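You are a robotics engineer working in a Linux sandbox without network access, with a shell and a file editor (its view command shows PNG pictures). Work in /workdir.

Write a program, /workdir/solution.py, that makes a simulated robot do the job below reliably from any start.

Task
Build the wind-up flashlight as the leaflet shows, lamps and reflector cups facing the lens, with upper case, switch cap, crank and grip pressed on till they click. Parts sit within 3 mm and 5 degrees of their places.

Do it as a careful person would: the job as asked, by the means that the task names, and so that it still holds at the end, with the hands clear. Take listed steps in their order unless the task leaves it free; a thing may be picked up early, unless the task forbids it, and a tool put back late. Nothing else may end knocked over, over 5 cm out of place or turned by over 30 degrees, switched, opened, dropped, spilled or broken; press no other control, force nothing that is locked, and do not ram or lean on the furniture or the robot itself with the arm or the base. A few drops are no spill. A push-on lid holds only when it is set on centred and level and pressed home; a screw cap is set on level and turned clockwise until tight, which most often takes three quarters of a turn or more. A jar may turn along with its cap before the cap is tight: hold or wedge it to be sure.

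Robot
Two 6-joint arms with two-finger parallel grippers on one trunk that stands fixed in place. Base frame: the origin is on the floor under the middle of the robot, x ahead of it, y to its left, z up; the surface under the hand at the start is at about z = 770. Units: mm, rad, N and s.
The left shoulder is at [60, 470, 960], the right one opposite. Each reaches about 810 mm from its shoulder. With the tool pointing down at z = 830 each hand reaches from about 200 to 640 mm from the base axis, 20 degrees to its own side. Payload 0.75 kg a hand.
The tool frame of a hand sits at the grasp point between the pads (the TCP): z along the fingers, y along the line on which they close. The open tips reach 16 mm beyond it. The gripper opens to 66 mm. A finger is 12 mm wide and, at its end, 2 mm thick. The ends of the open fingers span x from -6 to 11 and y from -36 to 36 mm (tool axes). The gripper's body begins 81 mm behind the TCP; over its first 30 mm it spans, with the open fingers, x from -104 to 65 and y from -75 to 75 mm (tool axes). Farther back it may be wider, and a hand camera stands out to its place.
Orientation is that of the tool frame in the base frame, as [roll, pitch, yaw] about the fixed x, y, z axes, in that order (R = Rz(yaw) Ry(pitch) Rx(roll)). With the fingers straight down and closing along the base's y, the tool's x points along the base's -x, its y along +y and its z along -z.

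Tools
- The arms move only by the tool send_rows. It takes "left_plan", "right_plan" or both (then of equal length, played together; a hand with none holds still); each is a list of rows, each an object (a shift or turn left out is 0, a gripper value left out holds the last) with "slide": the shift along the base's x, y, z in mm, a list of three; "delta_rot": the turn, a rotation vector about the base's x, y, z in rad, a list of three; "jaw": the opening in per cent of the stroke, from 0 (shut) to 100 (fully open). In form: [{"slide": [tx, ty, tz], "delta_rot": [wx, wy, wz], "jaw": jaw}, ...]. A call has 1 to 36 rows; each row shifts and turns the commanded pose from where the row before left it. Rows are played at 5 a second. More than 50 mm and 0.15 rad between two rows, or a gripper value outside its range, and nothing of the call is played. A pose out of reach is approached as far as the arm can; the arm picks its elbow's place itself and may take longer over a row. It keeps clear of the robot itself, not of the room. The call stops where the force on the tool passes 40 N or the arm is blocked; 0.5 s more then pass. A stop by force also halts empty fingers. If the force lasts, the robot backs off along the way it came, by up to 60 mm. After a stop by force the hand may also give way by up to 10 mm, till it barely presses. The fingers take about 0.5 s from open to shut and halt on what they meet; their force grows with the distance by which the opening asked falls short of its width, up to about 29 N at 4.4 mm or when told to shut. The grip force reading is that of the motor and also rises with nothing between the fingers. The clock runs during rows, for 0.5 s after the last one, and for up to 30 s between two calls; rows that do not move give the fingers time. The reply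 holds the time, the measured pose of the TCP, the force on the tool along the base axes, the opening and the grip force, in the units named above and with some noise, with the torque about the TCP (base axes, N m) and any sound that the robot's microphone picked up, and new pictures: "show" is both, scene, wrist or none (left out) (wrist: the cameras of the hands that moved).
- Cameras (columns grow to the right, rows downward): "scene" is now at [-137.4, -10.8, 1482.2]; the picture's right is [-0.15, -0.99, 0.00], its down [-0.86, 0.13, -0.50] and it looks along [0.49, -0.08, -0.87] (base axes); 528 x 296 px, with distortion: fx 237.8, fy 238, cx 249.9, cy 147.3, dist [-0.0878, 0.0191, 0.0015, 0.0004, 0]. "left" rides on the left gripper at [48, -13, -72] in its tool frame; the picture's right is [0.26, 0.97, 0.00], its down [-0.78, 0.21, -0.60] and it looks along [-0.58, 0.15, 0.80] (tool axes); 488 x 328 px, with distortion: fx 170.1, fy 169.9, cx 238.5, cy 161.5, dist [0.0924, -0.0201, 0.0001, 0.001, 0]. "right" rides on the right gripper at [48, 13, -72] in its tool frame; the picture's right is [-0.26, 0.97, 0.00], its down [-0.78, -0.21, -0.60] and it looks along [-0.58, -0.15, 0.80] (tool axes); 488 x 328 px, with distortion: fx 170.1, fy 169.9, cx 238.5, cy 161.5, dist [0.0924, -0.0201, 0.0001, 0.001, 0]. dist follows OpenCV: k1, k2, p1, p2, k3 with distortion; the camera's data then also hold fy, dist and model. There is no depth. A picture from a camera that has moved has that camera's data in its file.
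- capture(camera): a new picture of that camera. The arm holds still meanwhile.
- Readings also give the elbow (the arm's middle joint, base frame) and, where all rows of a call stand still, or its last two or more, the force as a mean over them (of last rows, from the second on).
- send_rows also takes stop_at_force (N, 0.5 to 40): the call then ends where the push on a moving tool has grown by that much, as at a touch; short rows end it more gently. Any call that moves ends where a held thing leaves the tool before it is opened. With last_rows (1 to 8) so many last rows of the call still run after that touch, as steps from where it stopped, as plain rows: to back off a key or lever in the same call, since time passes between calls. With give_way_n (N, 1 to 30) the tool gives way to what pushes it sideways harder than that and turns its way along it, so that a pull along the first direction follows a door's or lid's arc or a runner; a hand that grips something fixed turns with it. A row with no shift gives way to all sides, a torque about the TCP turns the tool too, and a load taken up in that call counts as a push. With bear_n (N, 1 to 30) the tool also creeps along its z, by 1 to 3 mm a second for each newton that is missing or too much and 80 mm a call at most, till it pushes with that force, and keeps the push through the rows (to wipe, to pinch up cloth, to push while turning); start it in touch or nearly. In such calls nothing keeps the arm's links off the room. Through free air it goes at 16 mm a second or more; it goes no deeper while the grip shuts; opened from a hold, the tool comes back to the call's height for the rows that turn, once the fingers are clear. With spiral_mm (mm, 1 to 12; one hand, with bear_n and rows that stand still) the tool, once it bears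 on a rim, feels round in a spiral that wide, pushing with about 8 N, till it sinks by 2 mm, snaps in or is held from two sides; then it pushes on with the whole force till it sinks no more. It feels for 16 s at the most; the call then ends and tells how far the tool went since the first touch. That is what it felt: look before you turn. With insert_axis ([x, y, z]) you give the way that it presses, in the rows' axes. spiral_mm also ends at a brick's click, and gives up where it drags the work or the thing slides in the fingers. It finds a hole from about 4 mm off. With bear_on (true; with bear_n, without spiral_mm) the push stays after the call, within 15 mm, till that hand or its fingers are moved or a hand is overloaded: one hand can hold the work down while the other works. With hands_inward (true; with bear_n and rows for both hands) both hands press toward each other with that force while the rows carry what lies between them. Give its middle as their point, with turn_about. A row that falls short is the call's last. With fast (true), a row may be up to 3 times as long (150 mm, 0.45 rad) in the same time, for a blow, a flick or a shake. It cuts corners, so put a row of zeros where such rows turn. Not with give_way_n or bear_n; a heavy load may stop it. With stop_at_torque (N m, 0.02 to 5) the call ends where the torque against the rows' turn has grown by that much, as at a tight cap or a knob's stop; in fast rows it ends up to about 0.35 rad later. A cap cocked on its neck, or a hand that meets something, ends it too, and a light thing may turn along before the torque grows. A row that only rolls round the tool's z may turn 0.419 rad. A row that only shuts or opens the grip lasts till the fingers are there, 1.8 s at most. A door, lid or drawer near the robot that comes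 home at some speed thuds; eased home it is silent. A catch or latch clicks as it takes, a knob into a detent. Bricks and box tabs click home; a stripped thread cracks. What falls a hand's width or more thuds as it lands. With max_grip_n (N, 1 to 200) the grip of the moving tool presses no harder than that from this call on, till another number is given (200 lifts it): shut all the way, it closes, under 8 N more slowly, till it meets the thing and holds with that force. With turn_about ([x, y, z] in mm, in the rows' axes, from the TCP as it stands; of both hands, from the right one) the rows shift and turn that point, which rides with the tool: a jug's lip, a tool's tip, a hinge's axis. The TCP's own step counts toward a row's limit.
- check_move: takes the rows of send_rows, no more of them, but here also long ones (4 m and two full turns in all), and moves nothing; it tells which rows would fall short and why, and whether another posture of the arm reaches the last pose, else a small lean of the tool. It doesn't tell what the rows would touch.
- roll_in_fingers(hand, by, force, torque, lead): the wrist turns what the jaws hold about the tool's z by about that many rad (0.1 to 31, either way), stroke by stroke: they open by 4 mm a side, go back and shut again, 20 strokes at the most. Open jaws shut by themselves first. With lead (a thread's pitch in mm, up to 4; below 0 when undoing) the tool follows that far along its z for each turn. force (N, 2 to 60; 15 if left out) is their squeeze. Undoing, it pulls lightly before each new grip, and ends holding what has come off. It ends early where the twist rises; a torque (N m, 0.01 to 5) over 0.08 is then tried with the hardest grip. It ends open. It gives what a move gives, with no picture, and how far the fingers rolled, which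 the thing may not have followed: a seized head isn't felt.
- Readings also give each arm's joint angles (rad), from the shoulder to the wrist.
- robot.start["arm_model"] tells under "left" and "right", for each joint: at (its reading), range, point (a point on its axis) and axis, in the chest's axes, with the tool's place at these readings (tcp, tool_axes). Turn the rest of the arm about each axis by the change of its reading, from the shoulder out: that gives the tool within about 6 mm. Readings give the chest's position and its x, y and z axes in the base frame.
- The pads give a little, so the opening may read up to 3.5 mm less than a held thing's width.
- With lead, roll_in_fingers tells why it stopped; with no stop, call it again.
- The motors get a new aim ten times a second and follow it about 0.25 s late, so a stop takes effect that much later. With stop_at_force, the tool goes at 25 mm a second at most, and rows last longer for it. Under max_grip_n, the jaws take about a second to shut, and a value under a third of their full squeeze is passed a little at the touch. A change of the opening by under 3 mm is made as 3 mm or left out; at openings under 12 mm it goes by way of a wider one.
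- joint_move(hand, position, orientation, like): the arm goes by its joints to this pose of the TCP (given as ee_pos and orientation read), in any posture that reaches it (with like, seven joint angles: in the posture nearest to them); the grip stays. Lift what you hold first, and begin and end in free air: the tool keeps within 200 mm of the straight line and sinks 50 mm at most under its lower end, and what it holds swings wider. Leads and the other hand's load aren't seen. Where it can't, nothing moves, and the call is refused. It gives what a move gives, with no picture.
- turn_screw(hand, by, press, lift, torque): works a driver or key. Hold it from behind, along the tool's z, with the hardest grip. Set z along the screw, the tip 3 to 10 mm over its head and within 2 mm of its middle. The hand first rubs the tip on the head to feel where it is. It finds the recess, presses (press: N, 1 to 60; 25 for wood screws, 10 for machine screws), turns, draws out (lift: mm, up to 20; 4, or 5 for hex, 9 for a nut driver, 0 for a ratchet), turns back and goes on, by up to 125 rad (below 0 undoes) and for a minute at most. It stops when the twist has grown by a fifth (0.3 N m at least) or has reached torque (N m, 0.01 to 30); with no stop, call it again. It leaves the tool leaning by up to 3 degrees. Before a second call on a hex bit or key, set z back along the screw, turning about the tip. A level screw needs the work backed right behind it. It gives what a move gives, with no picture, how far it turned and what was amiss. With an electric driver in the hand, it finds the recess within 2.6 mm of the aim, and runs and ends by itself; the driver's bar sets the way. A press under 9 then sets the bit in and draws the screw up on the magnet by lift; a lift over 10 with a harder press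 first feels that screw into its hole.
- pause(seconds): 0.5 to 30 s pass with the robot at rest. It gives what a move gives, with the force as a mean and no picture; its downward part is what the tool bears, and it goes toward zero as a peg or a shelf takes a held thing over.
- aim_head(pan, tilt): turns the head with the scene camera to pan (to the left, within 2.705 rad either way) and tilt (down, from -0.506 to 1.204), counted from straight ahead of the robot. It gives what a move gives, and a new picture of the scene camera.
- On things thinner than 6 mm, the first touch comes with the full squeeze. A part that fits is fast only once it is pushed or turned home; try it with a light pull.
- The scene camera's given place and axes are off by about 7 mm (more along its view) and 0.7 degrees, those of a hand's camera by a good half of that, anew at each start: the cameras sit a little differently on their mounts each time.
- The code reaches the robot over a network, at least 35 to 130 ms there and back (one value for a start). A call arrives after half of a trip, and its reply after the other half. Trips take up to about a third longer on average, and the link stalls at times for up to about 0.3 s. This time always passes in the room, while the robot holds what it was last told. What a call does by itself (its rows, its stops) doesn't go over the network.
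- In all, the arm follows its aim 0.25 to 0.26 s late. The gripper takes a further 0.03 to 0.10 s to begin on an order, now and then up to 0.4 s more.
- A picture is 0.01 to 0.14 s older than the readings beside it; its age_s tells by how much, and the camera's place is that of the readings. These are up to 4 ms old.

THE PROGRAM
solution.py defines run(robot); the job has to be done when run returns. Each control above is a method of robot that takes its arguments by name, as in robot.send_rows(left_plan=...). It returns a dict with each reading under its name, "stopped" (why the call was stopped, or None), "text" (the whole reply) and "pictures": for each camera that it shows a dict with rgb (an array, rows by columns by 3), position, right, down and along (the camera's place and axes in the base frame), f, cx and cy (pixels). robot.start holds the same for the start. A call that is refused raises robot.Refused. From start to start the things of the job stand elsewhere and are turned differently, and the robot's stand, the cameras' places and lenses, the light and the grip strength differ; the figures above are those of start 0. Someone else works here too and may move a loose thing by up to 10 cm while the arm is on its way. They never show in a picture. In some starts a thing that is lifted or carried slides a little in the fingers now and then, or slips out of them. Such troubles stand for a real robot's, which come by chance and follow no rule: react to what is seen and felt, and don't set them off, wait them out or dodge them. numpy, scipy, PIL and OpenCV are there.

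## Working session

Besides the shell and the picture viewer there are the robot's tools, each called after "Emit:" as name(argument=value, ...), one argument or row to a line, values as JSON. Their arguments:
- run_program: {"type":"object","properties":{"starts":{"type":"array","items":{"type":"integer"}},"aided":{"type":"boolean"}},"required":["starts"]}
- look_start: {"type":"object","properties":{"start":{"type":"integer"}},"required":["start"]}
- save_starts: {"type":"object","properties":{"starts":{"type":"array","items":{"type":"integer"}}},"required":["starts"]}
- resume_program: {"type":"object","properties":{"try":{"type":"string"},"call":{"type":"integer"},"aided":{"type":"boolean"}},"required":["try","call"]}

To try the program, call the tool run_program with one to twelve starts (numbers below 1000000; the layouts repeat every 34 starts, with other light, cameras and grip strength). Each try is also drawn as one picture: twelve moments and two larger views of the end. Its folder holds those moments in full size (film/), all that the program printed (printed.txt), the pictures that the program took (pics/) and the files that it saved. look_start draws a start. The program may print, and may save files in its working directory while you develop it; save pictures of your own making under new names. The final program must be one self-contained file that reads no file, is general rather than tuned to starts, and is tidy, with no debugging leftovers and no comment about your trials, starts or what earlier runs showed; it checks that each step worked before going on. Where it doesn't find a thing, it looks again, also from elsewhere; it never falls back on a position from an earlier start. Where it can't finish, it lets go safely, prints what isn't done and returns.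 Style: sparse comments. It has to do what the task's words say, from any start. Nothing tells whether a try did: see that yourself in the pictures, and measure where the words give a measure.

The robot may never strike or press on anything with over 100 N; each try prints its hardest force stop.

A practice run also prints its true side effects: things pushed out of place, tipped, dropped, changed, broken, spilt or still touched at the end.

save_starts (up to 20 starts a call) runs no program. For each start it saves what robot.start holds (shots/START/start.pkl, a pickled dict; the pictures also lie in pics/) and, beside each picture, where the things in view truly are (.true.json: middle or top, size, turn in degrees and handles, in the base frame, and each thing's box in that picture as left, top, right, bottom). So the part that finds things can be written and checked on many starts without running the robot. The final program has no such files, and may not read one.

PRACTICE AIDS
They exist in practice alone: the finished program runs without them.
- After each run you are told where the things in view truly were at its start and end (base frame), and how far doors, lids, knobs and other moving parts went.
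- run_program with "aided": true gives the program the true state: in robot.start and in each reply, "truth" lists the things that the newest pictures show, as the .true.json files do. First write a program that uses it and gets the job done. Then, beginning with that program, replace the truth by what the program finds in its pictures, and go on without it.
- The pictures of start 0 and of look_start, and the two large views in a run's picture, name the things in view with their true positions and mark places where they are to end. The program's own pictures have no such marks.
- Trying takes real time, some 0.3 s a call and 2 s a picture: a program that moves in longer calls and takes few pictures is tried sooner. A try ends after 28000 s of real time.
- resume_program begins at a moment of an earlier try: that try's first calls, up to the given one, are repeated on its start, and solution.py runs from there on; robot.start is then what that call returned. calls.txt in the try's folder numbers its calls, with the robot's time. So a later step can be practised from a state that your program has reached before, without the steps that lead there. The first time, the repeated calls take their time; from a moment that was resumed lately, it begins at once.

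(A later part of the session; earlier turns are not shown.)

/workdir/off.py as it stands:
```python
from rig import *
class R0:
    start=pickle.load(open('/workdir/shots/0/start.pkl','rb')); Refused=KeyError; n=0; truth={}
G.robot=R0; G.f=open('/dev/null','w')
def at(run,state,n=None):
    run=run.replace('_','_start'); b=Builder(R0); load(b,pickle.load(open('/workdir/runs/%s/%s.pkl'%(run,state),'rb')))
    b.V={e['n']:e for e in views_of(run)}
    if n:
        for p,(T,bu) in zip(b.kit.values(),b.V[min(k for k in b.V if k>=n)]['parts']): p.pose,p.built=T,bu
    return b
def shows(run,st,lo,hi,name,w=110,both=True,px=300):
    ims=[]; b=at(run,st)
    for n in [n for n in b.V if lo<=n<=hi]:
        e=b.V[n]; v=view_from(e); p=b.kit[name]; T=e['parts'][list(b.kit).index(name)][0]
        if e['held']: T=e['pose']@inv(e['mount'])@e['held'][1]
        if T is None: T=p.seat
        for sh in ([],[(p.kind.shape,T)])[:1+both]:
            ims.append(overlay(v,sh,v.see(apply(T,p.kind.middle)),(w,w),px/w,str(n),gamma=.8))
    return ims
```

Emit:
run_program(
  starts=[219,222,227,231,237,240,244,248,252,267],
)

```text
start 219: the program ran to its end; ended at 1678 s after 881 calls; force stops 0; side effects: none; picture: runs/052_start219/film.png
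truly, at the start (base frame, mm): dynamo middle [536.0, -33.0, 791.0], turned -9.0 degrees; storage cell middle [482.0, 180.0, 789.0], turned 124.0 degrees; storage cell middle [475.0, 334.0, 789.0], turned 100.0 degrees; small gear middle [548.0, 308.0, 788.0], turned -137.0 degrees; middle gear middle [587.0, 145.0, 781.0], turned -99.0 degrees; drive gear middle [403.0, 349.0, 792.0], turned 165.0 degrees; lamp board middle [520.0, -65.0, 794.0], turned -90.0 degrees; triple reflector middle [404.0, 15.0, 794.0], turned -81.0 degrees; front lens middle [520.0, -125.0, 794.0], turned -90.0 degrees; upper case middle [390.0, 130.0, 792.0], turned -104.0 degrees; switch cap middle [436.0, -20.0, 783.0], turned 65.0 degrees; winding crank middle [497.0, -180.0, 786.0], turned -114.0 degrees; crank grip middle [353.0, -200.0, 786.0], turned -178.0 degrees; assembly board middle [460.0, 70.0, 779.0], turned -90.0 degrees; lower case middle [520.0, 70.0, 796.0], turned -90.0 degrees; new white battery middle [362.0, 480.0, 798.0], turned 147.0 degrees
truly, at the end (base frame, mm): upper case middle [520.0, 71.0, 812.0], turned -91.0 degrees; switch cap middle [519.0, 19.0, 824.0], turned 75.0 degrees; winding crank middle [521.0, 28.0, 833.0], turned 92.0 degrees; crank grip middle [523.0, 0.0, 843.0], turned -78.0 degrees; battery stand middle [380.0, 525.0, 781.0], turned -90.0 degrees; new white battery middle [362.0, 570.0, 798.0], turned 147.0 degrees; untested alkaline battery middle [642.0, -306.0, 779.0], turned 17.0 degrees; sponge middle [665.0, -530.0, 786.0]; rechargeable battery box middle [675.0, -416.0, 791.0], turned -104.0 degrees; test battery box middle [642.0, -280.0, 791.0], turned -95.0 degrees
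truly, parts that move: test key slides from 0 (shut) to 2 (open) mm: -0 at the start, -0 to -0 on the way, -0 at the end
The flashlight is built.

start 222: the program ran to its end; ended at 1690 s after 841 calls; force stops 0; side effects: none; picture: runs/052_start222/film.png
truly, at the start (base frame, mm): dynamo middle [535.0, 31.0, 782.0], turned -156.0 degrees; storage cell middle [392.0, 163.0, 789.0], turned 134.0 degrees; storage cell middle [503.0, 205.0, 789.0], turned 177.0 degrees; small gear middle [497.0, 164.0, 788.0], turned -29.0 degrees; middle gear middle [401.0, 103.0, 786.0], turned -168.0 degrees; drive gear middle [307.0, 93.0, 792.0], turned -55.0 degrees; lamp board middle [470.0, -165.0, 794.0], turned -90.0 degrees; triple reflector middle [405.0, -213.0, 794.0], turned -3.0 degrees; front lens middle [470.0, -225.0, 794.0], turned -90.0 degrees; upper case middle [360.0, -30.0, 792.0], turned -90.0 degrees; switch cap middle [311.0, -27.0, 783.0], turned 92.0 degrees; winding crank middle [342.0, -291.0, 786.0], turned -112.0 degrees; crank grip middle [314.0, -173.0, 786.0], turned 0.0 degrees; assembly board middle [410.0, -30.0, 779.0], turned -90.0 degrees; lower case middle [470.0, -30.0, 796.0], turned -90.0 degrees; flat battery box middle [608.0, -235.0, 791.0], turned -81.0 degrees
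truly, at the end (base frame, mm): drive gear middle [471.0, -48.0, 818.0], turned -73.0 degrees; triple reflector middle [472.0, -90.0, 798.0], turned -90.0 degrees; front lens middle [472.0, -100.0, 798.0], turned -89.0 degrees; upper case middle [471.0, -29.0, 812.0], turned -90.0 degrees; switch cap middle [471.0, -81.0, 824.0], turned 73.0 degrees; winding crank middle [474.0, -73.0, 833.0], turned 96.0 degrees; new white battery middle [312.0, 425.0, 798.0], turned 147.0 degrees; new white battery middle [312.0, 470.0, 798.0], turned 147.0 degrees; dead battery middle [348.0, 425.0, 798.0], turned 147.0 degrees; dead battery middle [348.0, 470.0, 798.0], turned 147.0 degrees; new white battery middle [312.0, 380.0, 798.0], turned 147.0 degrees; battery stand middle [330.0, 425.0, 781.0], turned -90.0 degrees; test battery box middle [592.0, -380.0, 791.0], turned -95.0 degrees; untested alkaline battery middle [592.0, -406.0, 779.0], turned 17.0 degrees; untested alkaline battery middle [589.0, -367.0, 779.0], turned 157.0 degrees; untested alkaline battery middle [600.0, -345.0, 779.0], turned -3.0 degrees
The flashlight is built.

start 227: the program ran to its end; ended at 1702 s after 897 calls; force stops 0; side effects: none; picture: runs/052_start227/film.png
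truly, at the start (base frame, mm): dynamo middle [256.0, 191.0, 791.0], turned -18.0 degrees; storage cell middle [489.0, 142.0, 777.0], turned -90.0 degrees; storage cell middle [419.0, 255.0, 789.0], turned -1.0 degrees; small gear middle [377.0, 335.0, 779.0], turned 53.0 degrees; middle gear middle [476.0, 213.0, 784.0], turned 159.0 degrees; drive gear middle [359.0, 198.0, 792.0], turned 161.0 degrees; lamp board middle [420.0, -115.0, 794.0], turned -90.0 degrees; triple reflector middle [338.0, -230.0, 794.0], turned 116.0 degrees; front lens middle [420.0, -175.0, 794.0], turned -90.0 degrees; upper case middle [296.0, 21.0, 792.0], turned -71.0 degrees; switch cap middle [257.0, -134.0, 783.0], turned -148.0 degrees; winding crank middle [348.0, -149.0, 786.0], turned -114.0 degrees; crank grip middle [354.0, -89.0, 786.0], turned 114.0 degrees; assembly board middle [360.0, 20.0, 779.0], turned -90.0 degrees; lower case middle [420.0, 20.0, 796.0], turned -90.0 degrees; dead battery middle [298.0, 430.0, 798.0], turned 147.0 degrees
truly, at the end (base frame, mm): upper case middle [420.0, 20.0, 812.0], turned -89.0 degrees; switch cap middle [421.0, -32.0, 824.0], turned 163.0 degrees; winding crank middle [421.0, -23.0, 833.0], turned 91.0 degrees; crank grip middle [422.0, -51.0, 843.0], turned 93.0 degrees; dead battery middle [298.0, 430.0, 798.0], turned 147.0 degrees; new white battery middle [262.0, 430.0, 798.0], turned 147.0 degrees; dead battery middle [298.0, 475.0, 798.0], turned 147.0 degrees; new white battery middle [262.0, 475.0, 798.0], turned 147.0 degrees; dead battery middle [298.0, 520.0, 798.0], turned 147.0 degrees; new white battery middle [262.0, 520.0, 798.0], turned 147.0 degrees; battery stand middle [280.0, 475.0, 781.0], turned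 -90.0 degrees; untested alkaline battery middle [542.0, -356.0, 779.0], turned 17.0 degrees; test battery box middle [542.0, -330.0, 791.0], turned -95.0 degrees; untested alkaline battery middle [539.0, -317.0, 779.0], turned 157.0 degrees; rechargeable battery box middle [575.0, -466.0, 791.0], turned -104.0 degrees; rechargeable battery middle [578.0, -441.0, 779.0], turned -38.0 degrees
truly, parts that move: test key slides from 0 (shut) to 2 (open) mm: -0 at the start, -0 to -0 on the way, -0 at the end
The flashlight is built.

start 231: the program ran to its end; ended at 1641 s after 846 calls; force stops 0; side effects: none; picture: runs/052_start231/film.png
truly, at the start (base frame, mm): dynamo middle [272.0, 95.0, 791.0], turned 56.0 degrees; storage cell middle [270.0, 222.0, 789.0], turned -179.0 degrees; storage cell middle [439.0, 240.0, 789.0], turned 126.0 degrees; small gear middle [365.0, 141.0, 788.0], turned -170.0 degrees; middle gear middle [486.0, -89.0, 781.0], turned -15.0 degrees; drive gear middle [318.0, 225.0, 792.0], turned 174.0 degrees; lamp board middle [420.0, -165.0, 794.0], turned -90.0 degrees; triple reflector middle [358.0, -195.0, 794.0], turned -172.0 degrees; front lens middle [420.0, -225.0, 794.0], turned -90.0 degrees; upper case middle [310.0, -30.0, 792.0], turned -90.0 degrees; switch cap middle [261.0, -208.0, 783.0], turned -64.0 degrees; winding crank middle [287.0, -287.0, 786.0], turned 9.0 degrees; crank grip middle [380.0, -268.0, 786.0], turned 15.0 degrees; assembly board middle [360.0, -30.0, 779.0], turned -90.0 degrees; lower case middle [420.0, -30.0, 796.0], turned -90.0 degrees; flat battery box middle [558.0, -235.0, 791.0], turned -81.0 degrees
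truly, at the end (base frame, mm): dynamo middle [421.0, 21.0, 795.0], turned 84.0 degrees; storage cell middle [405.0, -65.0, 793.0], turned 5.0 degrees; storage cell middle [435.0, -65.0, 793.0], turned -10.0 degrees; small gear middle [420.0, 2.0, 805.0], turned -151.0 degrees; middle gear middle [420.0, -23.0, 808.0], turned 75.0 degrees; drive gear middle [420.0, -49.0, 818.0], turned -29.0 degrees; lamp board middle [420.0, -81.0, 798.0], turned -90.0 degrees; triple reflector middle [420.0, -92.0, 798.0], turned -90.0 degrees; front lens middle [420.0, -102.0, 798.0], turned -90.0 degrees; upper case middle [420.0, -31.0, 812.0], turned -90.0 degrees; switch cap middle [420.0, -83.0, 824.0], turned -26.0 degrees; winding crank middle [423.0, -74.0, 833.0], turned 95.0 degrees; crank grip middle [426.0, -102.0, 843.0], turned 132.0 degrees; battery stand middle [280.0, 425.0, 781.0], turned -90.0 degrees; test battery box middle [542.0, -380.0, 791.0], turned -95.0 degrees; untested alkaline battery middle [542.0, -406.0, 779.0], turned 17.0 degrees
truly, parts that move: test key slides from 0 (shut) to 2 (open) mm: -0 at the start, -0 to -0 on the way, -0 at the end
The flashlight is built.

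start 237: the program ran to its end; ended at 1719 s after 878 calls; force stops 0; side effects: none; picture: runs/052_start237/film.png
truly, at the start (base frame, mm): dynamo middle [290.0, 245.0, 791.0], turned -18.0 degrees; storage cell middle [242.0, 135.0, 780.0], turned 60.0 degrees; storage cell middle [392.0, 392.0, 780.0], turned 123.0 degrees; small gear middle [440.0, 387.0, 779.0], turned -18.0 degrees; middle gear middle [469.0, 326.0, 786.0], turned -90.0 degrees; drive gear middle [483.0, 275.0, 788.0], turned -95.0 degrees; lamp board middle [420.0, -65.0, 794.0], turned -90.0 degrees; triple reflector middle [370.0, -30.0, 794.0], turned -104.0 degrees; front lens middle [420.0, -125.0, 794.0], turned -90.0 degrees; upper case middle [310.0, 70.0, 792.0], turned -90.0 degrees; switch cap middle [242.0, -133.0, 774.0], turned 74.0 degrees; winding crank middle [369.0, -187.0, 786.0], turned -10.0 degrees; crank grip middle [239.0, -165.0, 777.0], turned 178.0 degrees; assembly board middle [360.0, 70.0, 779.0], turned -90.0 degrees; lower case middle [420.0, 70.0, 796.0], turned -90.0 degrees; flat battery box middle [558.0, -135.0, 791.0], turned -81.0 degrees
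truly, at the end (base frame, mm): upper case middle [420.0, 70.0, 812.0], turned -89.0 degrees; switch cap middle [421.0, 18.0, 824.0], turned -55.0 degrees; winding crank middle [418.0, 27.0, 833.0], turned 86.0 degrees; crank grip middle [416.0, -1.0, 843.0], turned 55.0 degrees; dead battery middle [298.0, 480.0, 798.0], turned 147.0 degrees; new white battery middle [262.0, 480.0, 798.0], turned 147.0 degrees; dead battery middle [298.0, 525.0, 798.0], turned 147.0 degrees; new white battery middle [262.0, 525.0, 798.0], turned 147.0 degrees; battery stand middle [280.0, 525.0, 781.0], turned -90.0 degrees; dead battery middle [298.0, 570.0, 798.0], turned 147.0 degrees; new white battery middle [262.0, 570.0, 798.0], turned 147.0 degrees; rechargeable battery middle [562.0, -449.0, 779.0], turned -14.0 degrees; untested alkaline battery middle [542.0, -306.0, 779.0], turned 17.0 degrees; rechargeable battery box middle [575.0, -416.0, 791.0], turned -104.0 degrees; test battery box middle [542.0, -280.0, 791.0], turned -95.0 degrees; rechargeable battery middle [576.0, -440.0, 779.0], turned 168.0 degrees
truly, parts that move: test key slides from 0 (shut) to 2 (open) mm: -0 at the start, -0 to -0 on the way, -0 at the end
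The flashlight is built.

start 240: the program ran to its end; ended at 2111 s after 1011 calls; force stops 0; side effects: none; picture: runs/052_start240/film.png
truly, at the start (base frame, mm): dynamo middle [405.0, 206.0, 791.0], turned -2.0 degrees; storage cell middle [409.0, 117.0, 789.0], turned 98.0 degrees; storage cell middle [527.0, 206.0, 789.0], turned 61.0 degrees; small gear middle [504.0, 344.0, 779.0], turned -23.0 degrees; middle gear middle [580.0, 165.0, 782.0], turned 158.0 degrees; drive gear middle [406.0, 253.0, 792.0], turned 8.0 degrees; lamp board middle [520.0, -115.0, 794.0], turned -90.0 degrees; triple reflector middle [593.0, -152.0, 776.0], turned 72.0 degrees; front lens middle [520.0, -175.0, 794.0], turned -90.0 degrees; upper case middle [410.0, 20.0, 792.0], turned -90.0 degrees; switch cap middle [465.0, 25.0, 783.0], turned 158.0 degrees; winding crank middle [428.0, -273.0, 782.0], turned 55.0 degrees; crank grip middle [469.0, -67.0, 786.0], turned -16.0 degrees; assembly board middle [460.0, 20.0, 779.0], turned -90.0 degrees; new white battery middle [362.0, 430.0, 798.0], turned 147.0 degrees; dead battery middle [398.0, 430.0, 798.0], turned 147.0 degrees
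truly, at the end (base frame, mm): triple reflector middle [521.0, -40.0, 798.0], turned -90.0 degrees; front lens middle [522.0, -50.0, 798.0], turned -90.0 degrees; upper case middle [521.0, 21.0, 812.0], turned -90.0 degrees; switch cap middle [521.0, -31.0, 824.0], turned 154.0 degrees; winding crank middle [524.0, -22.0, 833.0], turned 96.0 degrees; crank grip middle [527.0, -50.0, 843.0], turned -180.0 degrees; new white battery middle [362.0, 430.0, 798.0], turned 147.0 degrees; new white battery middle [362.0, 475.0, 798.0], turned 147.0 degrees; dead battery middle [398.0, 430.0, 798.0], turned 147.0 degrees; dead battery middle [398.0, 475.0, 798.0], turned 147.0 degrees; new white battery middle [362.0, 520.0, 798.0], turned 147.0 degrees; battery stand middle [380.0, 475.0, 781.0], turned -90.0 degrees; dead battery middle [398.0, 520.0, 798.0], turned 147.0 degrees; untested alkaline battery middle [642.0, -356.0, 779.0], turned 17.0 degrees; test battery box middle [642.0, -330.0, 791.0], turned -95.0 degrees; rechargeable battery box middle [675.0, -466.0, 791.0], turned -104.0 degrees
reflector: the fingers are blocked
reflector: the fingers are blocked
The flashlight is built.

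start 244: the program ran to its end; ended at 2055 s after 1059 calls; force stops 0; side effects: none; picture: runs/052_start244/film.png
truly, at the start (base frame, mm): dynamo middle [346.0, 172.0, 791.0], turned -82.0 degrees; storage cell middle [519.0, 170.0, 789.0], turned 142.0 degrees; storage cell middle [486.0, 233.0, 780.0], turned -155.0 degrees; small gear middle [418.0, 110.0, 788.0], turned -35.0 degrees; middle gear middle [531.0, 73.0, 782.0], turned -19.0 degrees; drive gear middle [350.0, 103.0, 792.0], turned -99.0 degrees; lamp board middle [470.0, -215.0, 794.0], turned -90.0 degrees; triple reflector middle [423.0, -373.0, 791.0], turned -31.0 degrees; front lens middle [470.0, -275.0, 794.0], turned -90.0 degrees; upper case middle [360.0, -80.0, 792.0], turned -90.0 degrees; switch cap middle [358.0, -347.0, 783.0], turned -100.0 degrees; winding crank middle [334.0, -281.0, 786.0], turned 146.0 degrees; crank grip middle [482.0, -189.0, 786.0], turned -76.0 degrees; new white battery middle [312.0, 330.0, 798.0], turned 147.0 degrees; dead battery middle [348.0, 330.0, 798.0], turned 147.0 degrees; assembly board middle [410.0, -80.0, 779.0], turned -90.0 degrees
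truly, at the end (base frame, mm): dynamo middle [469.0, -28.0, 795.0], turned 63.0 degrees; drive gear middle [470.0, -98.0, 818.0], turned -148.0 degrees; upper case middle [470.0, -80.0, 812.0], turned -90.0 degrees; winding crank middle [470.0, -123.0, 833.0], turned 90.0 degrees; battery stand middle [330.0, 375.0, 781.0], turned -90.0 degrees; test battery box middle [592.0, -430.0, 791.0], turned -95.0 degrees; untested alkaline battery middle [589.0, -417.0, 779.0], turned 157.0 degrees; untested alkaline battery middle [592.0, -456.0, 779.0], turned 17.0 degrees; untested alkaline battery middle [600.0, -395.0, 779.0], turned -3.0 degrees; flat battery box middle [608.0, -285.0, 791.0], turned -81.0 degrees; assembly board middle [410.0, -80.0, 779.0], turned -90.0 degrees; rechargeable battery box middle [625.0, -566.0, 791.0], turned -104.0 degrees; rechargeable battery middle [626.0, -590.0, 779.0], turned 168.0 degrees; lower case middle [470.0, -80.0, 796.0], turned -90.0 degrees
truly, parts that move: test key slides from 0 (shut) to 2 (open) mm: -0 at the start, -0 to -0 on the way, -0 at the end
crank: the fingers are blocked
The flashlight is built.

start 248: the program ran to its end; ended at 1745 s after 863 calls; force stops 0; side effects: none; picture: runs/052_start248/film.png
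truly, at the start (base frame, mm): dynamo middle [583.0, 163.0, 782.0], turned 20.0 degrees; storage cell middle [335.0, 19.0, 777.0], turned -89.0 degrees; storage cell middle [522.0, 136.0, 789.0], turned 101.0 degrees; small gear middle [534.0, 302.0, 779.0], turned 85.0 degrees; middle gear middle [385.0, 216.0, 786.0], turned -78.0 degrees; drive gear middle [495.0, 89.0, 792.0], turned 90.0 degrees; lamp board middle [520.0, -165.0, 794.0], turned -90.0 degrees; triple reflector middle [456.0, -181.0, 794.0], turned 114.0 degrees; front lens middle [520.0, -225.0, 794.0], turned -90.0 degrees; upper case middle [410.0, -30.0, 792.0], turned -90.0 degrees; switch cap middle [579.0, -244.0, 774.0], turned -102.0 degrees; winding crank middle [451.0, -305.0, 786.0], turned -172.0 degrees; crank grip middle [373.0, -331.0, 777.0], turned -115.0 degrees; assembly board middle [460.0, -30.0, 779.0], turned -90.0 degrees; lower case middle [520.0, -30.0, 796.0], turned -90.0 degrees; new white battery middle [362.0, 380.0, 798.0], turned 147.0 degrees
truly, at the end (base frame, mm): dynamo middle [520.0, 23.0, 795.0], turned -1.0 degrees; storage cell middle [505.0, -64.0, 793.0], turned 58.0 degrees; storage cell middle [535.0, -63.0, 793.0], turned 58.0 degrees; small gear middle [520.0, 2.0, 805.0], turned -48.0 degrees; middle gear middle [520.0, -22.0, 808.0], turned 90.0 degrees; drive gear middle [520.0, -48.0, 818.0], turned 147.0 degrees; lamp board middle [520.0, -80.0, 798.0], turned -91.0 degrees; triple reflector middle [519.0, -90.0, 798.0], turned -90.0 degrees; front lens middle [519.0, -101.0, 798.0], turned -90.0 degrees; upper case middle [520.0, -30.0, 812.0], turned -90.0 degrees; winding crank middle [520.0, -73.0, 833.0], turned 90.0 degrees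; crank grip middle [520.0, -101.0, 843.0], turned 93.0 degrees; battery stand middle [380.0, 425.0, 781.0], turned -90.0 degrees; test battery box middle [642.0, -380.0, 791.0], turned -95.0 degrees; untested alkaline battery middle [650.0, -345.0, 779.0], turned -3.0 degrees; rechargeable battery box middle [675.0, -516.0, 791.0], turned -104.0 degrees
truly, parts that move: test key slides from 0 (shut) to 2 (open) mm: -0 at the start, -0 to -0 on the way, -0 at the end
The flashlight is built.

start 252: the program ran to its end; ended at 2314 s after 1144 calls; force stops 0; side effects: none; picture: runs/052_start252/film.png
truly, at the start (base frame, mm): dynamo middle [585.0, -55.0, 782.0], turned -109.0 degrees; storage cell middle [590.0, 160.0, 777.0], turned -92.0 degrees; storage cell middle [487.0, 283.0, 780.0], turned -150.0 degrees; small gear middle [488.0, 219.0, 788.0], turned 2.0 degrees; middle gear middle [383.0, 236.0, 786.0], turned -135.0 degrees; drive gear middle [344.0, 111.0, 790.0], turned 82.0 degrees; lamp board middle [520.0, -165.0, 794.0], turned -90.0 degrees; triple reflector middle [590.0, -117.0, 776.0], turned 8.0 degrees; front lens middle [520.0, -225.0, 794.0], turned -90.0 degrees; upper case middle [410.0, -30.0, 792.0], turned -90.0 degrees; switch cap middle [461.0, -87.0, 783.0], turned 125.0 degrees; winding crank middle [425.0, -176.0, 786.0], turned -105.0 degrees; crank grip middle [509.0, -320.0, 777.0], turned -119.0 degrees; assembly board middle [460.0, -30.0, 779.0], turned -90.0 degrees; lower case middle [520.0, -30.0, 796.0], turned -90.0 degrees; new white battery middle [362.0, 380.0, 798.0], turned 147.0 degrees
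truly, at the end (base frame, mm): dynamo middle [520.0, 23.0, 795.0], turned -74.0 degrees; storage cell middle [505.0, -63.0, 793.0], turned 153.0 degrees; storage cell middle [535.0, -62.0, 793.0], turned -133.0 degrees; small gear middle [520.0, 3.0, 805.0], turned 87.0 degrees; middle gear middle [520.0, -21.0, 808.0], turned -23.0 degrees; drive gear middle [520.0, -47.0, 818.0], turned -138.0 degrees; lamp board middle [520.0, -79.0, 798.0], turned -90.0 degrees; triple reflector middle [520.0, -89.0, 798.0], turned -90.0 degrees; front lens middle [520.0, -100.0, 798.0], turned -90.0 degrees; upper case middle [520.0, -29.0, 812.0], turned -90.0 degrees; switch cap middle [520.0, -81.0, 824.0], turned 128.0 degrees; winding crank middle [522.0, -72.0, 833.0], turned 94.0 degrees; battery stand middle [380.0, 425.0, 781.0], turned -90.0 degrees; test battery box middle [642.0, -380.0, 791.0], turned -95.0 degrees; untested alkaline battery middle [642.0, -406.0, 779.0], turned 17.0 degrees; untested alkaline battery middle [650.0, -345.0, 779.0], turned -3.0 degrees
The flashlight is built.

start 267: the program ran to its end; ended at 2057 s after 1068 calls; force stops 0; side effects: none; picture: runs/052_start267/film.png
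truly, at the start (base frame, mm): dynamo middle [603.0, 191.0, 791.0], turned 179.0 degrees; storage cell middle [421.0, 243.0, 789.0], turned -86.0 degrees; storage cell middle [564.0, 237.0, 789.0], turned -7.0 degrees; small gear middle [571.0, 365.0, 779.0], turned -108.0 degrees; middle gear middle [454.0, 353.0, 785.0], turned 39.0 degrees; drive gear middle [490.0, 278.0, 792.0], turned 58.0 degrees; lamp board middle [570.0, -65.0, 794.0], turned -90.0 degrees; triple reflector middle [420.0, -67.0, 794.0], turned -3.0 degrees; front lens middle [570.0, -125.0, 794.0], turned -90.0 degrees; upper case middle [439.0, 118.0, 792.0], turned 78.0 degrees; switch cap middle [450.0, -16.0, 783.0], turned -143.0 degrees; winding crank middle [502.0, -125.0, 786.0], turned -125.0 degrees; crank grip middle [538.0, -195.0, 786.0], turned -7.0 degrees; new white battery middle [412.0, 480.0, 798.0], turned 147.0 degrees; dead battery middle [448.0, 480.0, 798.0], turned 147.0 degrees; assembly board middle [510.0, 70.0, 779.0], turned -90.0 degrees
truly, at the end (base frame, mm): upper case middle [571.0, 70.0, 812.0], turned -90.0 degrees; switch cap middle [571.0, 18.0, 824.0], turned -162.0 degrees; winding crank middle [573.0, 27.0, 833.0], turned 94.0 degrees; crank grip middle [574.0, -1.0, 843.0], turned -95.0 degrees; new white battery middle [412.0, 480.0, 798.0], turned 147.0 degrees; new white battery middle [412.0, 525.0, 798.0], turned 147.0 degrees; dead battery middle [448.0, 480.0, 798.0], turned 147.0 degrees; battery stand middle [430.0, 525.0, 781.0], turned -90.0 degrees; new white battery middle [412.0, 570.0, 798.0], turned 147.0 degrees; dead battery middle [448.0, 570.0, 798.0], turned 147.0 degrees
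truly, parts that move: test key slides from 0 (shut) to 2 (open) mm: -0 at the start, -0 to -0 on the way, -0 at the end
reflector: the hand does not get there
The flashlight is built.
```

```bash
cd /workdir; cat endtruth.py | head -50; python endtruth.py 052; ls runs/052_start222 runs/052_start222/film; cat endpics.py
```

```text
from off import *
import glob
for d in sorted(glob.glob('/workdir/runs/%s_start*'%sys.argv[1])):
    last={}
    for e in views_of(os.path.basename(d)):
        for k,l in e['truth'].items():
            if k!='storage cell' or len(l)==2: last[k]=(e['n'],l)
    n=e['n']
    u=last['upper case'][1][0]; lc=last.get('lower case')
    B=inv(frame(rot(EZ*u['yaw']*DEG),(*u['centre'][:2],779)))
    out=[]
    for name,kind,host,place in STEPS:
        if name=='second cell': continue
        m,l=last[TNAME[name]]
        for t in l:
            c=apply(B,t['centre'])
            out.append('%s%s %s t%s%s'%(name[:4],'' if n-m<40 else '(-%d)'%(n-m),f1(c,0),t.get('tilt',0),' y%.0f'%(t['yaw']-u['yaw']) if name in('lamp board','reflector','crank') else ''))
    print(d[-3:],' | '.join(out))
runs/052_start222:
calls.txt
film
film.png
pics
printed.txt
solution.py

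runs/052_start222/film:
00_0s.png
01_36s.png
02_97s.png
03_183s.png
04_271s.png
05_385s.png
06_602s.png
07_835s.png
08_1032s.png
09_1214s.png
10_1504s.png
11_1690s.png
import sys,glob,cv2,numpy as np,re
ims=[]
for d in sorted(glob.glob('/workdir/runs/%s_start*'%sys.argv[1])):
    fs=sorted([f for f in glob.glob(d+'/pics/*.png') if 'scene' not in f],key=lambda f:int(re.findall(r'(\d+)_',f)[-1]))
    for f in fs[-3:-1] if len(sys.argv)<3 else fs[-1:]:
        im=cv2.imread(f)[::-1,::-1]; h,w=im.shape[:2]
        im=cv2.resize(im[h//2-75:h//2+110,w//2-115:w//2+125],None,fx=1.3,fy=1.3,interpolation=cv2.INTER_CUBIC)
        im=np.uint8(255*(im/255.)**.75); cv2.putText(im,d.split('start')[-1],(3,14),0,.5,(0,255,255),1); ims.append(im)
c=4; ims+=[ims[0]*0]*(-len(ims)%c)
cv2.imwrite('/workdir/v/a.png',np.vstack([np.hstack(ims[k:k+c]) for k in range(0,len(ims),c)]))Traceback (most recent call last):
  File "/workdir/endtruth.py", line 5, in <module>
    for e in views_of(os.path.basename(d)):
             ~~~~~~~~^^^^^^^^^^^^^^^^^^^^^
  File "/workdir/rig.py", line 160, in views_of
    f=open('/workdir/runs/%s/views.pkl'%run,'rb'); out=[]
FileNotFoundError: [Errno 2] No such file or directory: '/workdir/runs/052_start219/views.pkl'
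```

```bash
cd /workdir && python endpics.py 052 && python -c "
from PIL import Image
print(Image.open('v/a.png').size, Image.open('runs/052_start222/film.png').size)"; cat revpics.py
```

```text
(1248, 1200) (1280, 1000)
import sys,glob,cv2,numpy as np,re,os
ims=[]
for d in sorted(glob.glob('/workdir/runs/%s_start*'%sys.argv[1])):
    fs=sorted([f for f in glob.glob(d+'/pics/*.png') if 'scene' not in f],key=lambda f:int(os.path.basename(f).split('_')[0]))
    good=[]
    for f in fs:
        im=cv2.imread(f)[::-1,::-1]; h,w=im.shape[:2]; c=im[h//2-75:h//2+110,w//2-115:w//2+125]
        H,S,V=cv2.split(cv2.cvtColor(c,cv2.COLOR_BGR2HSV))
        red=(((H<4)|(H>175))&(S>130)&(V>70)).sum(); org=((H>8)&(H<18)&(S>130)).sum(); gr=((H>45)&(H<80)&(S>70)).sum()
        if red>450 and org>3500 and gr>120: good.append((f,c))
    for f,c in good[-2:]:
        im=cv2.resize(c,None,fx=1.3,fy=1.3,interpolation=cv2.INTER_CUBIC)
        im=np.uint8(255*(im/255.)**.85); cv2.putText(im,d.split('start')[-1]+' '+os.path.basename(f)[:4],(3,14),0,.5,(0,255,255),1); ims.append(im)
c=4; ims+=[ims[0]*0]*(-len(ims)%c)
cv2.imwrite('/workdir/v/a.png',np.vstack([np.hstack(ims[k:k+c]) for k in range(0,len(ims),c)]))
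```

View /workdir/v/a.png

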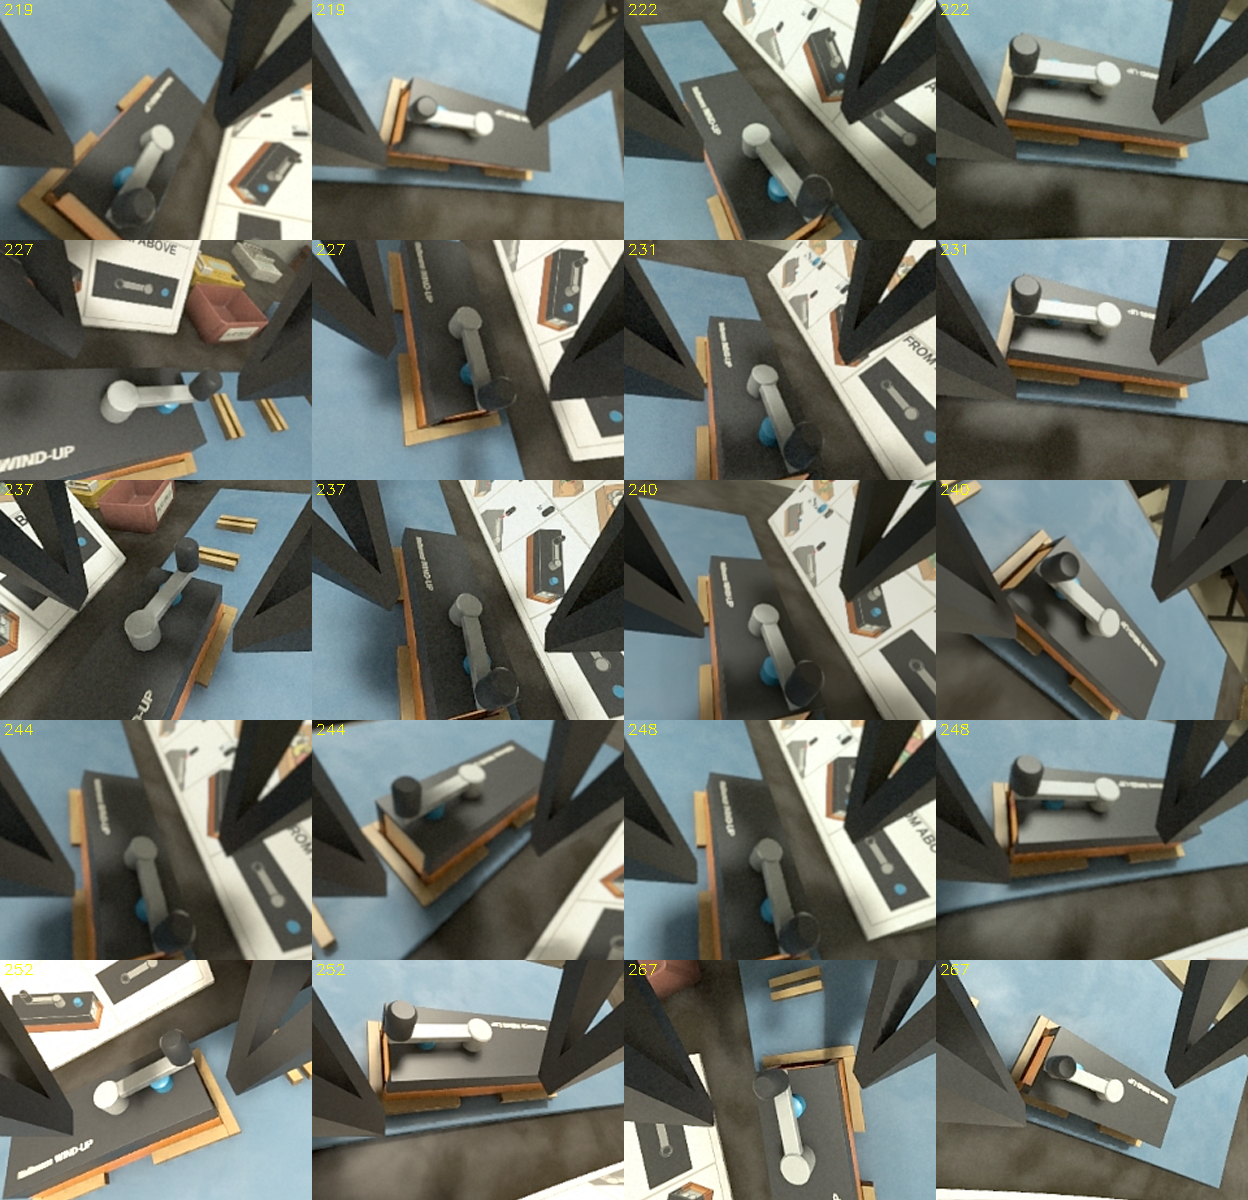

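```bash
cd /workdir && python revpics.py 052; for d in runs/052_start*; do echo $d $(grep -ci click $d/calls.txt) $(cmp $d/solution.py solution.py); done; head -5 runs/052_start222/calls.txt; tail -5 runs/052_start222/calls.txt
```

```text
runs/052_start219 0
runs/052_start222 0
runs/052_start227 0
runs/052_start231 0
runs/052_start237 0
runs/052_start240 0
runs/052_start244 0
runs/052_start248 0
runs/052_start252 0
runs/052_start267 0
1 3.4 s send_rows
2 6.4 s send_rows
3 7.6 s aim_head
4 12.8 s send_rows
5 13.5 s send_rows
837 1673.7 s send_rows
838 1681.7 s send_rows
839 1684.5 s send_rows
840 1685.2 s send_rows
841 1690.0 s send_rows
```

View /workdir/v/a.png

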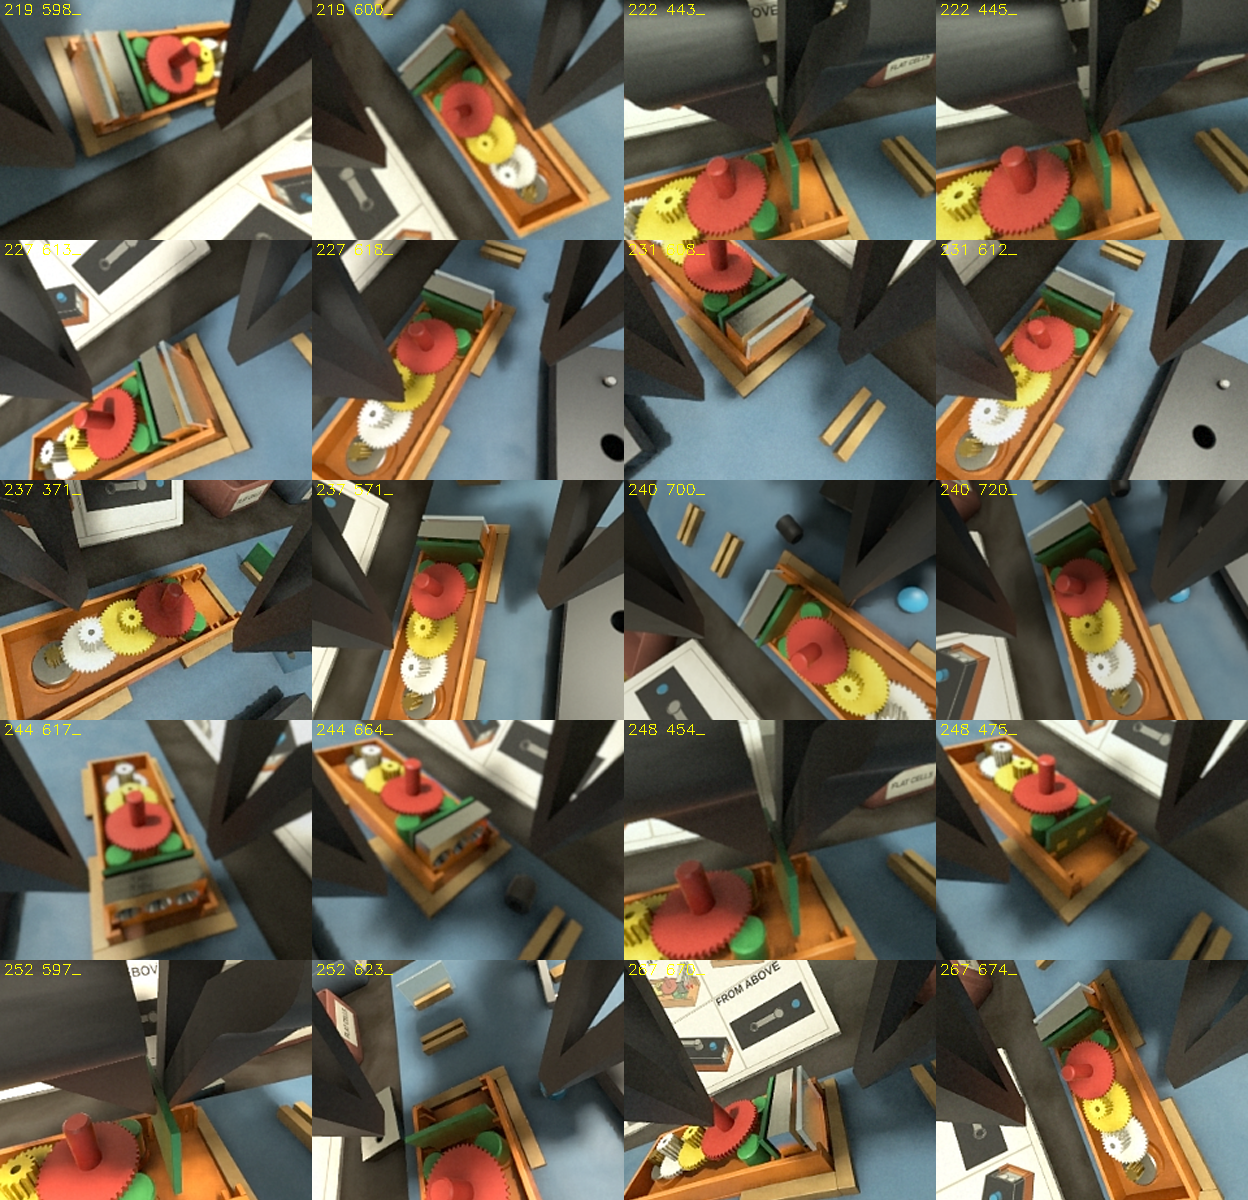

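```bash
cd /workdir; grep -n "#" solution.py | head -80; grep -n -E "open\(|import |truth|print\(|pickle|imwrite|sleep" solution.py
```

```text
17:# ---------------------------------------------------------------- geometry
87:# ---------------------------------------------------------------- solid models
215:# ---------------------------------------------------------------- pictures and model fitting
217:# For each stuff: its two log colour ratios, their spread, and its range of log brightness against the mat's.
510:# ---------------------------------------------------------------- the hand and the bench
548:# The bench has its origin under the middle of the lower case, on the mat; x points to the lens.
584:# ---------------------------------------------------------------- the parts
675:CRANK.costs += 1.5 * (CRANK.grasps[:, 0, 0] < -0.5)  # with its arm toward the camera, its pitch hardly shows
677:# The leaflet's steps: each part, and its place on the part that bears it. The crank's weight tips the drive gear
678:# on its pin, so its arm is set over the switch cap, which keeps that tilt under 5 degrees.
696:# ---------------------------------------------------------------- kinematics
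824:# ---------------------------------------------------------------- one arm
1058:# ---------------------------------------------------------------- room to move
1193:# ---------------------------------------------------------------- planning grasps
1196:FIRM_WIDTH = 10.0  # a narrower pinch cannot press a part home
1326:# ---------------------------------------------------------------- finding things
1582:# ---------------------------------------------------------------- keeping track of the bench
1635:# Where each arm looks on its side of the bench, and from which direction.
1904:# ---------------------------------------------------------------- handling the parts
3:from contextlib import suppress
4:from copy import copy, deepcopy
5:from itertools import islice
7:import cv2
8:import numpy as np
9:from numpy.linalg import inv
10:from scipy.linalg import block_diag
11:from scipy.spatial.transform import Rotation
2254:                print(f'{part.name}: {trouble}')
2317:                print(f'crank: {trouble}')
2342:        print('The flashlight is built.')
2344:        print(f'Stopped: {trouble}. Not mounted:', ', '.join(p.name for p in builder.parts if not p.built) or 'nothing')
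```

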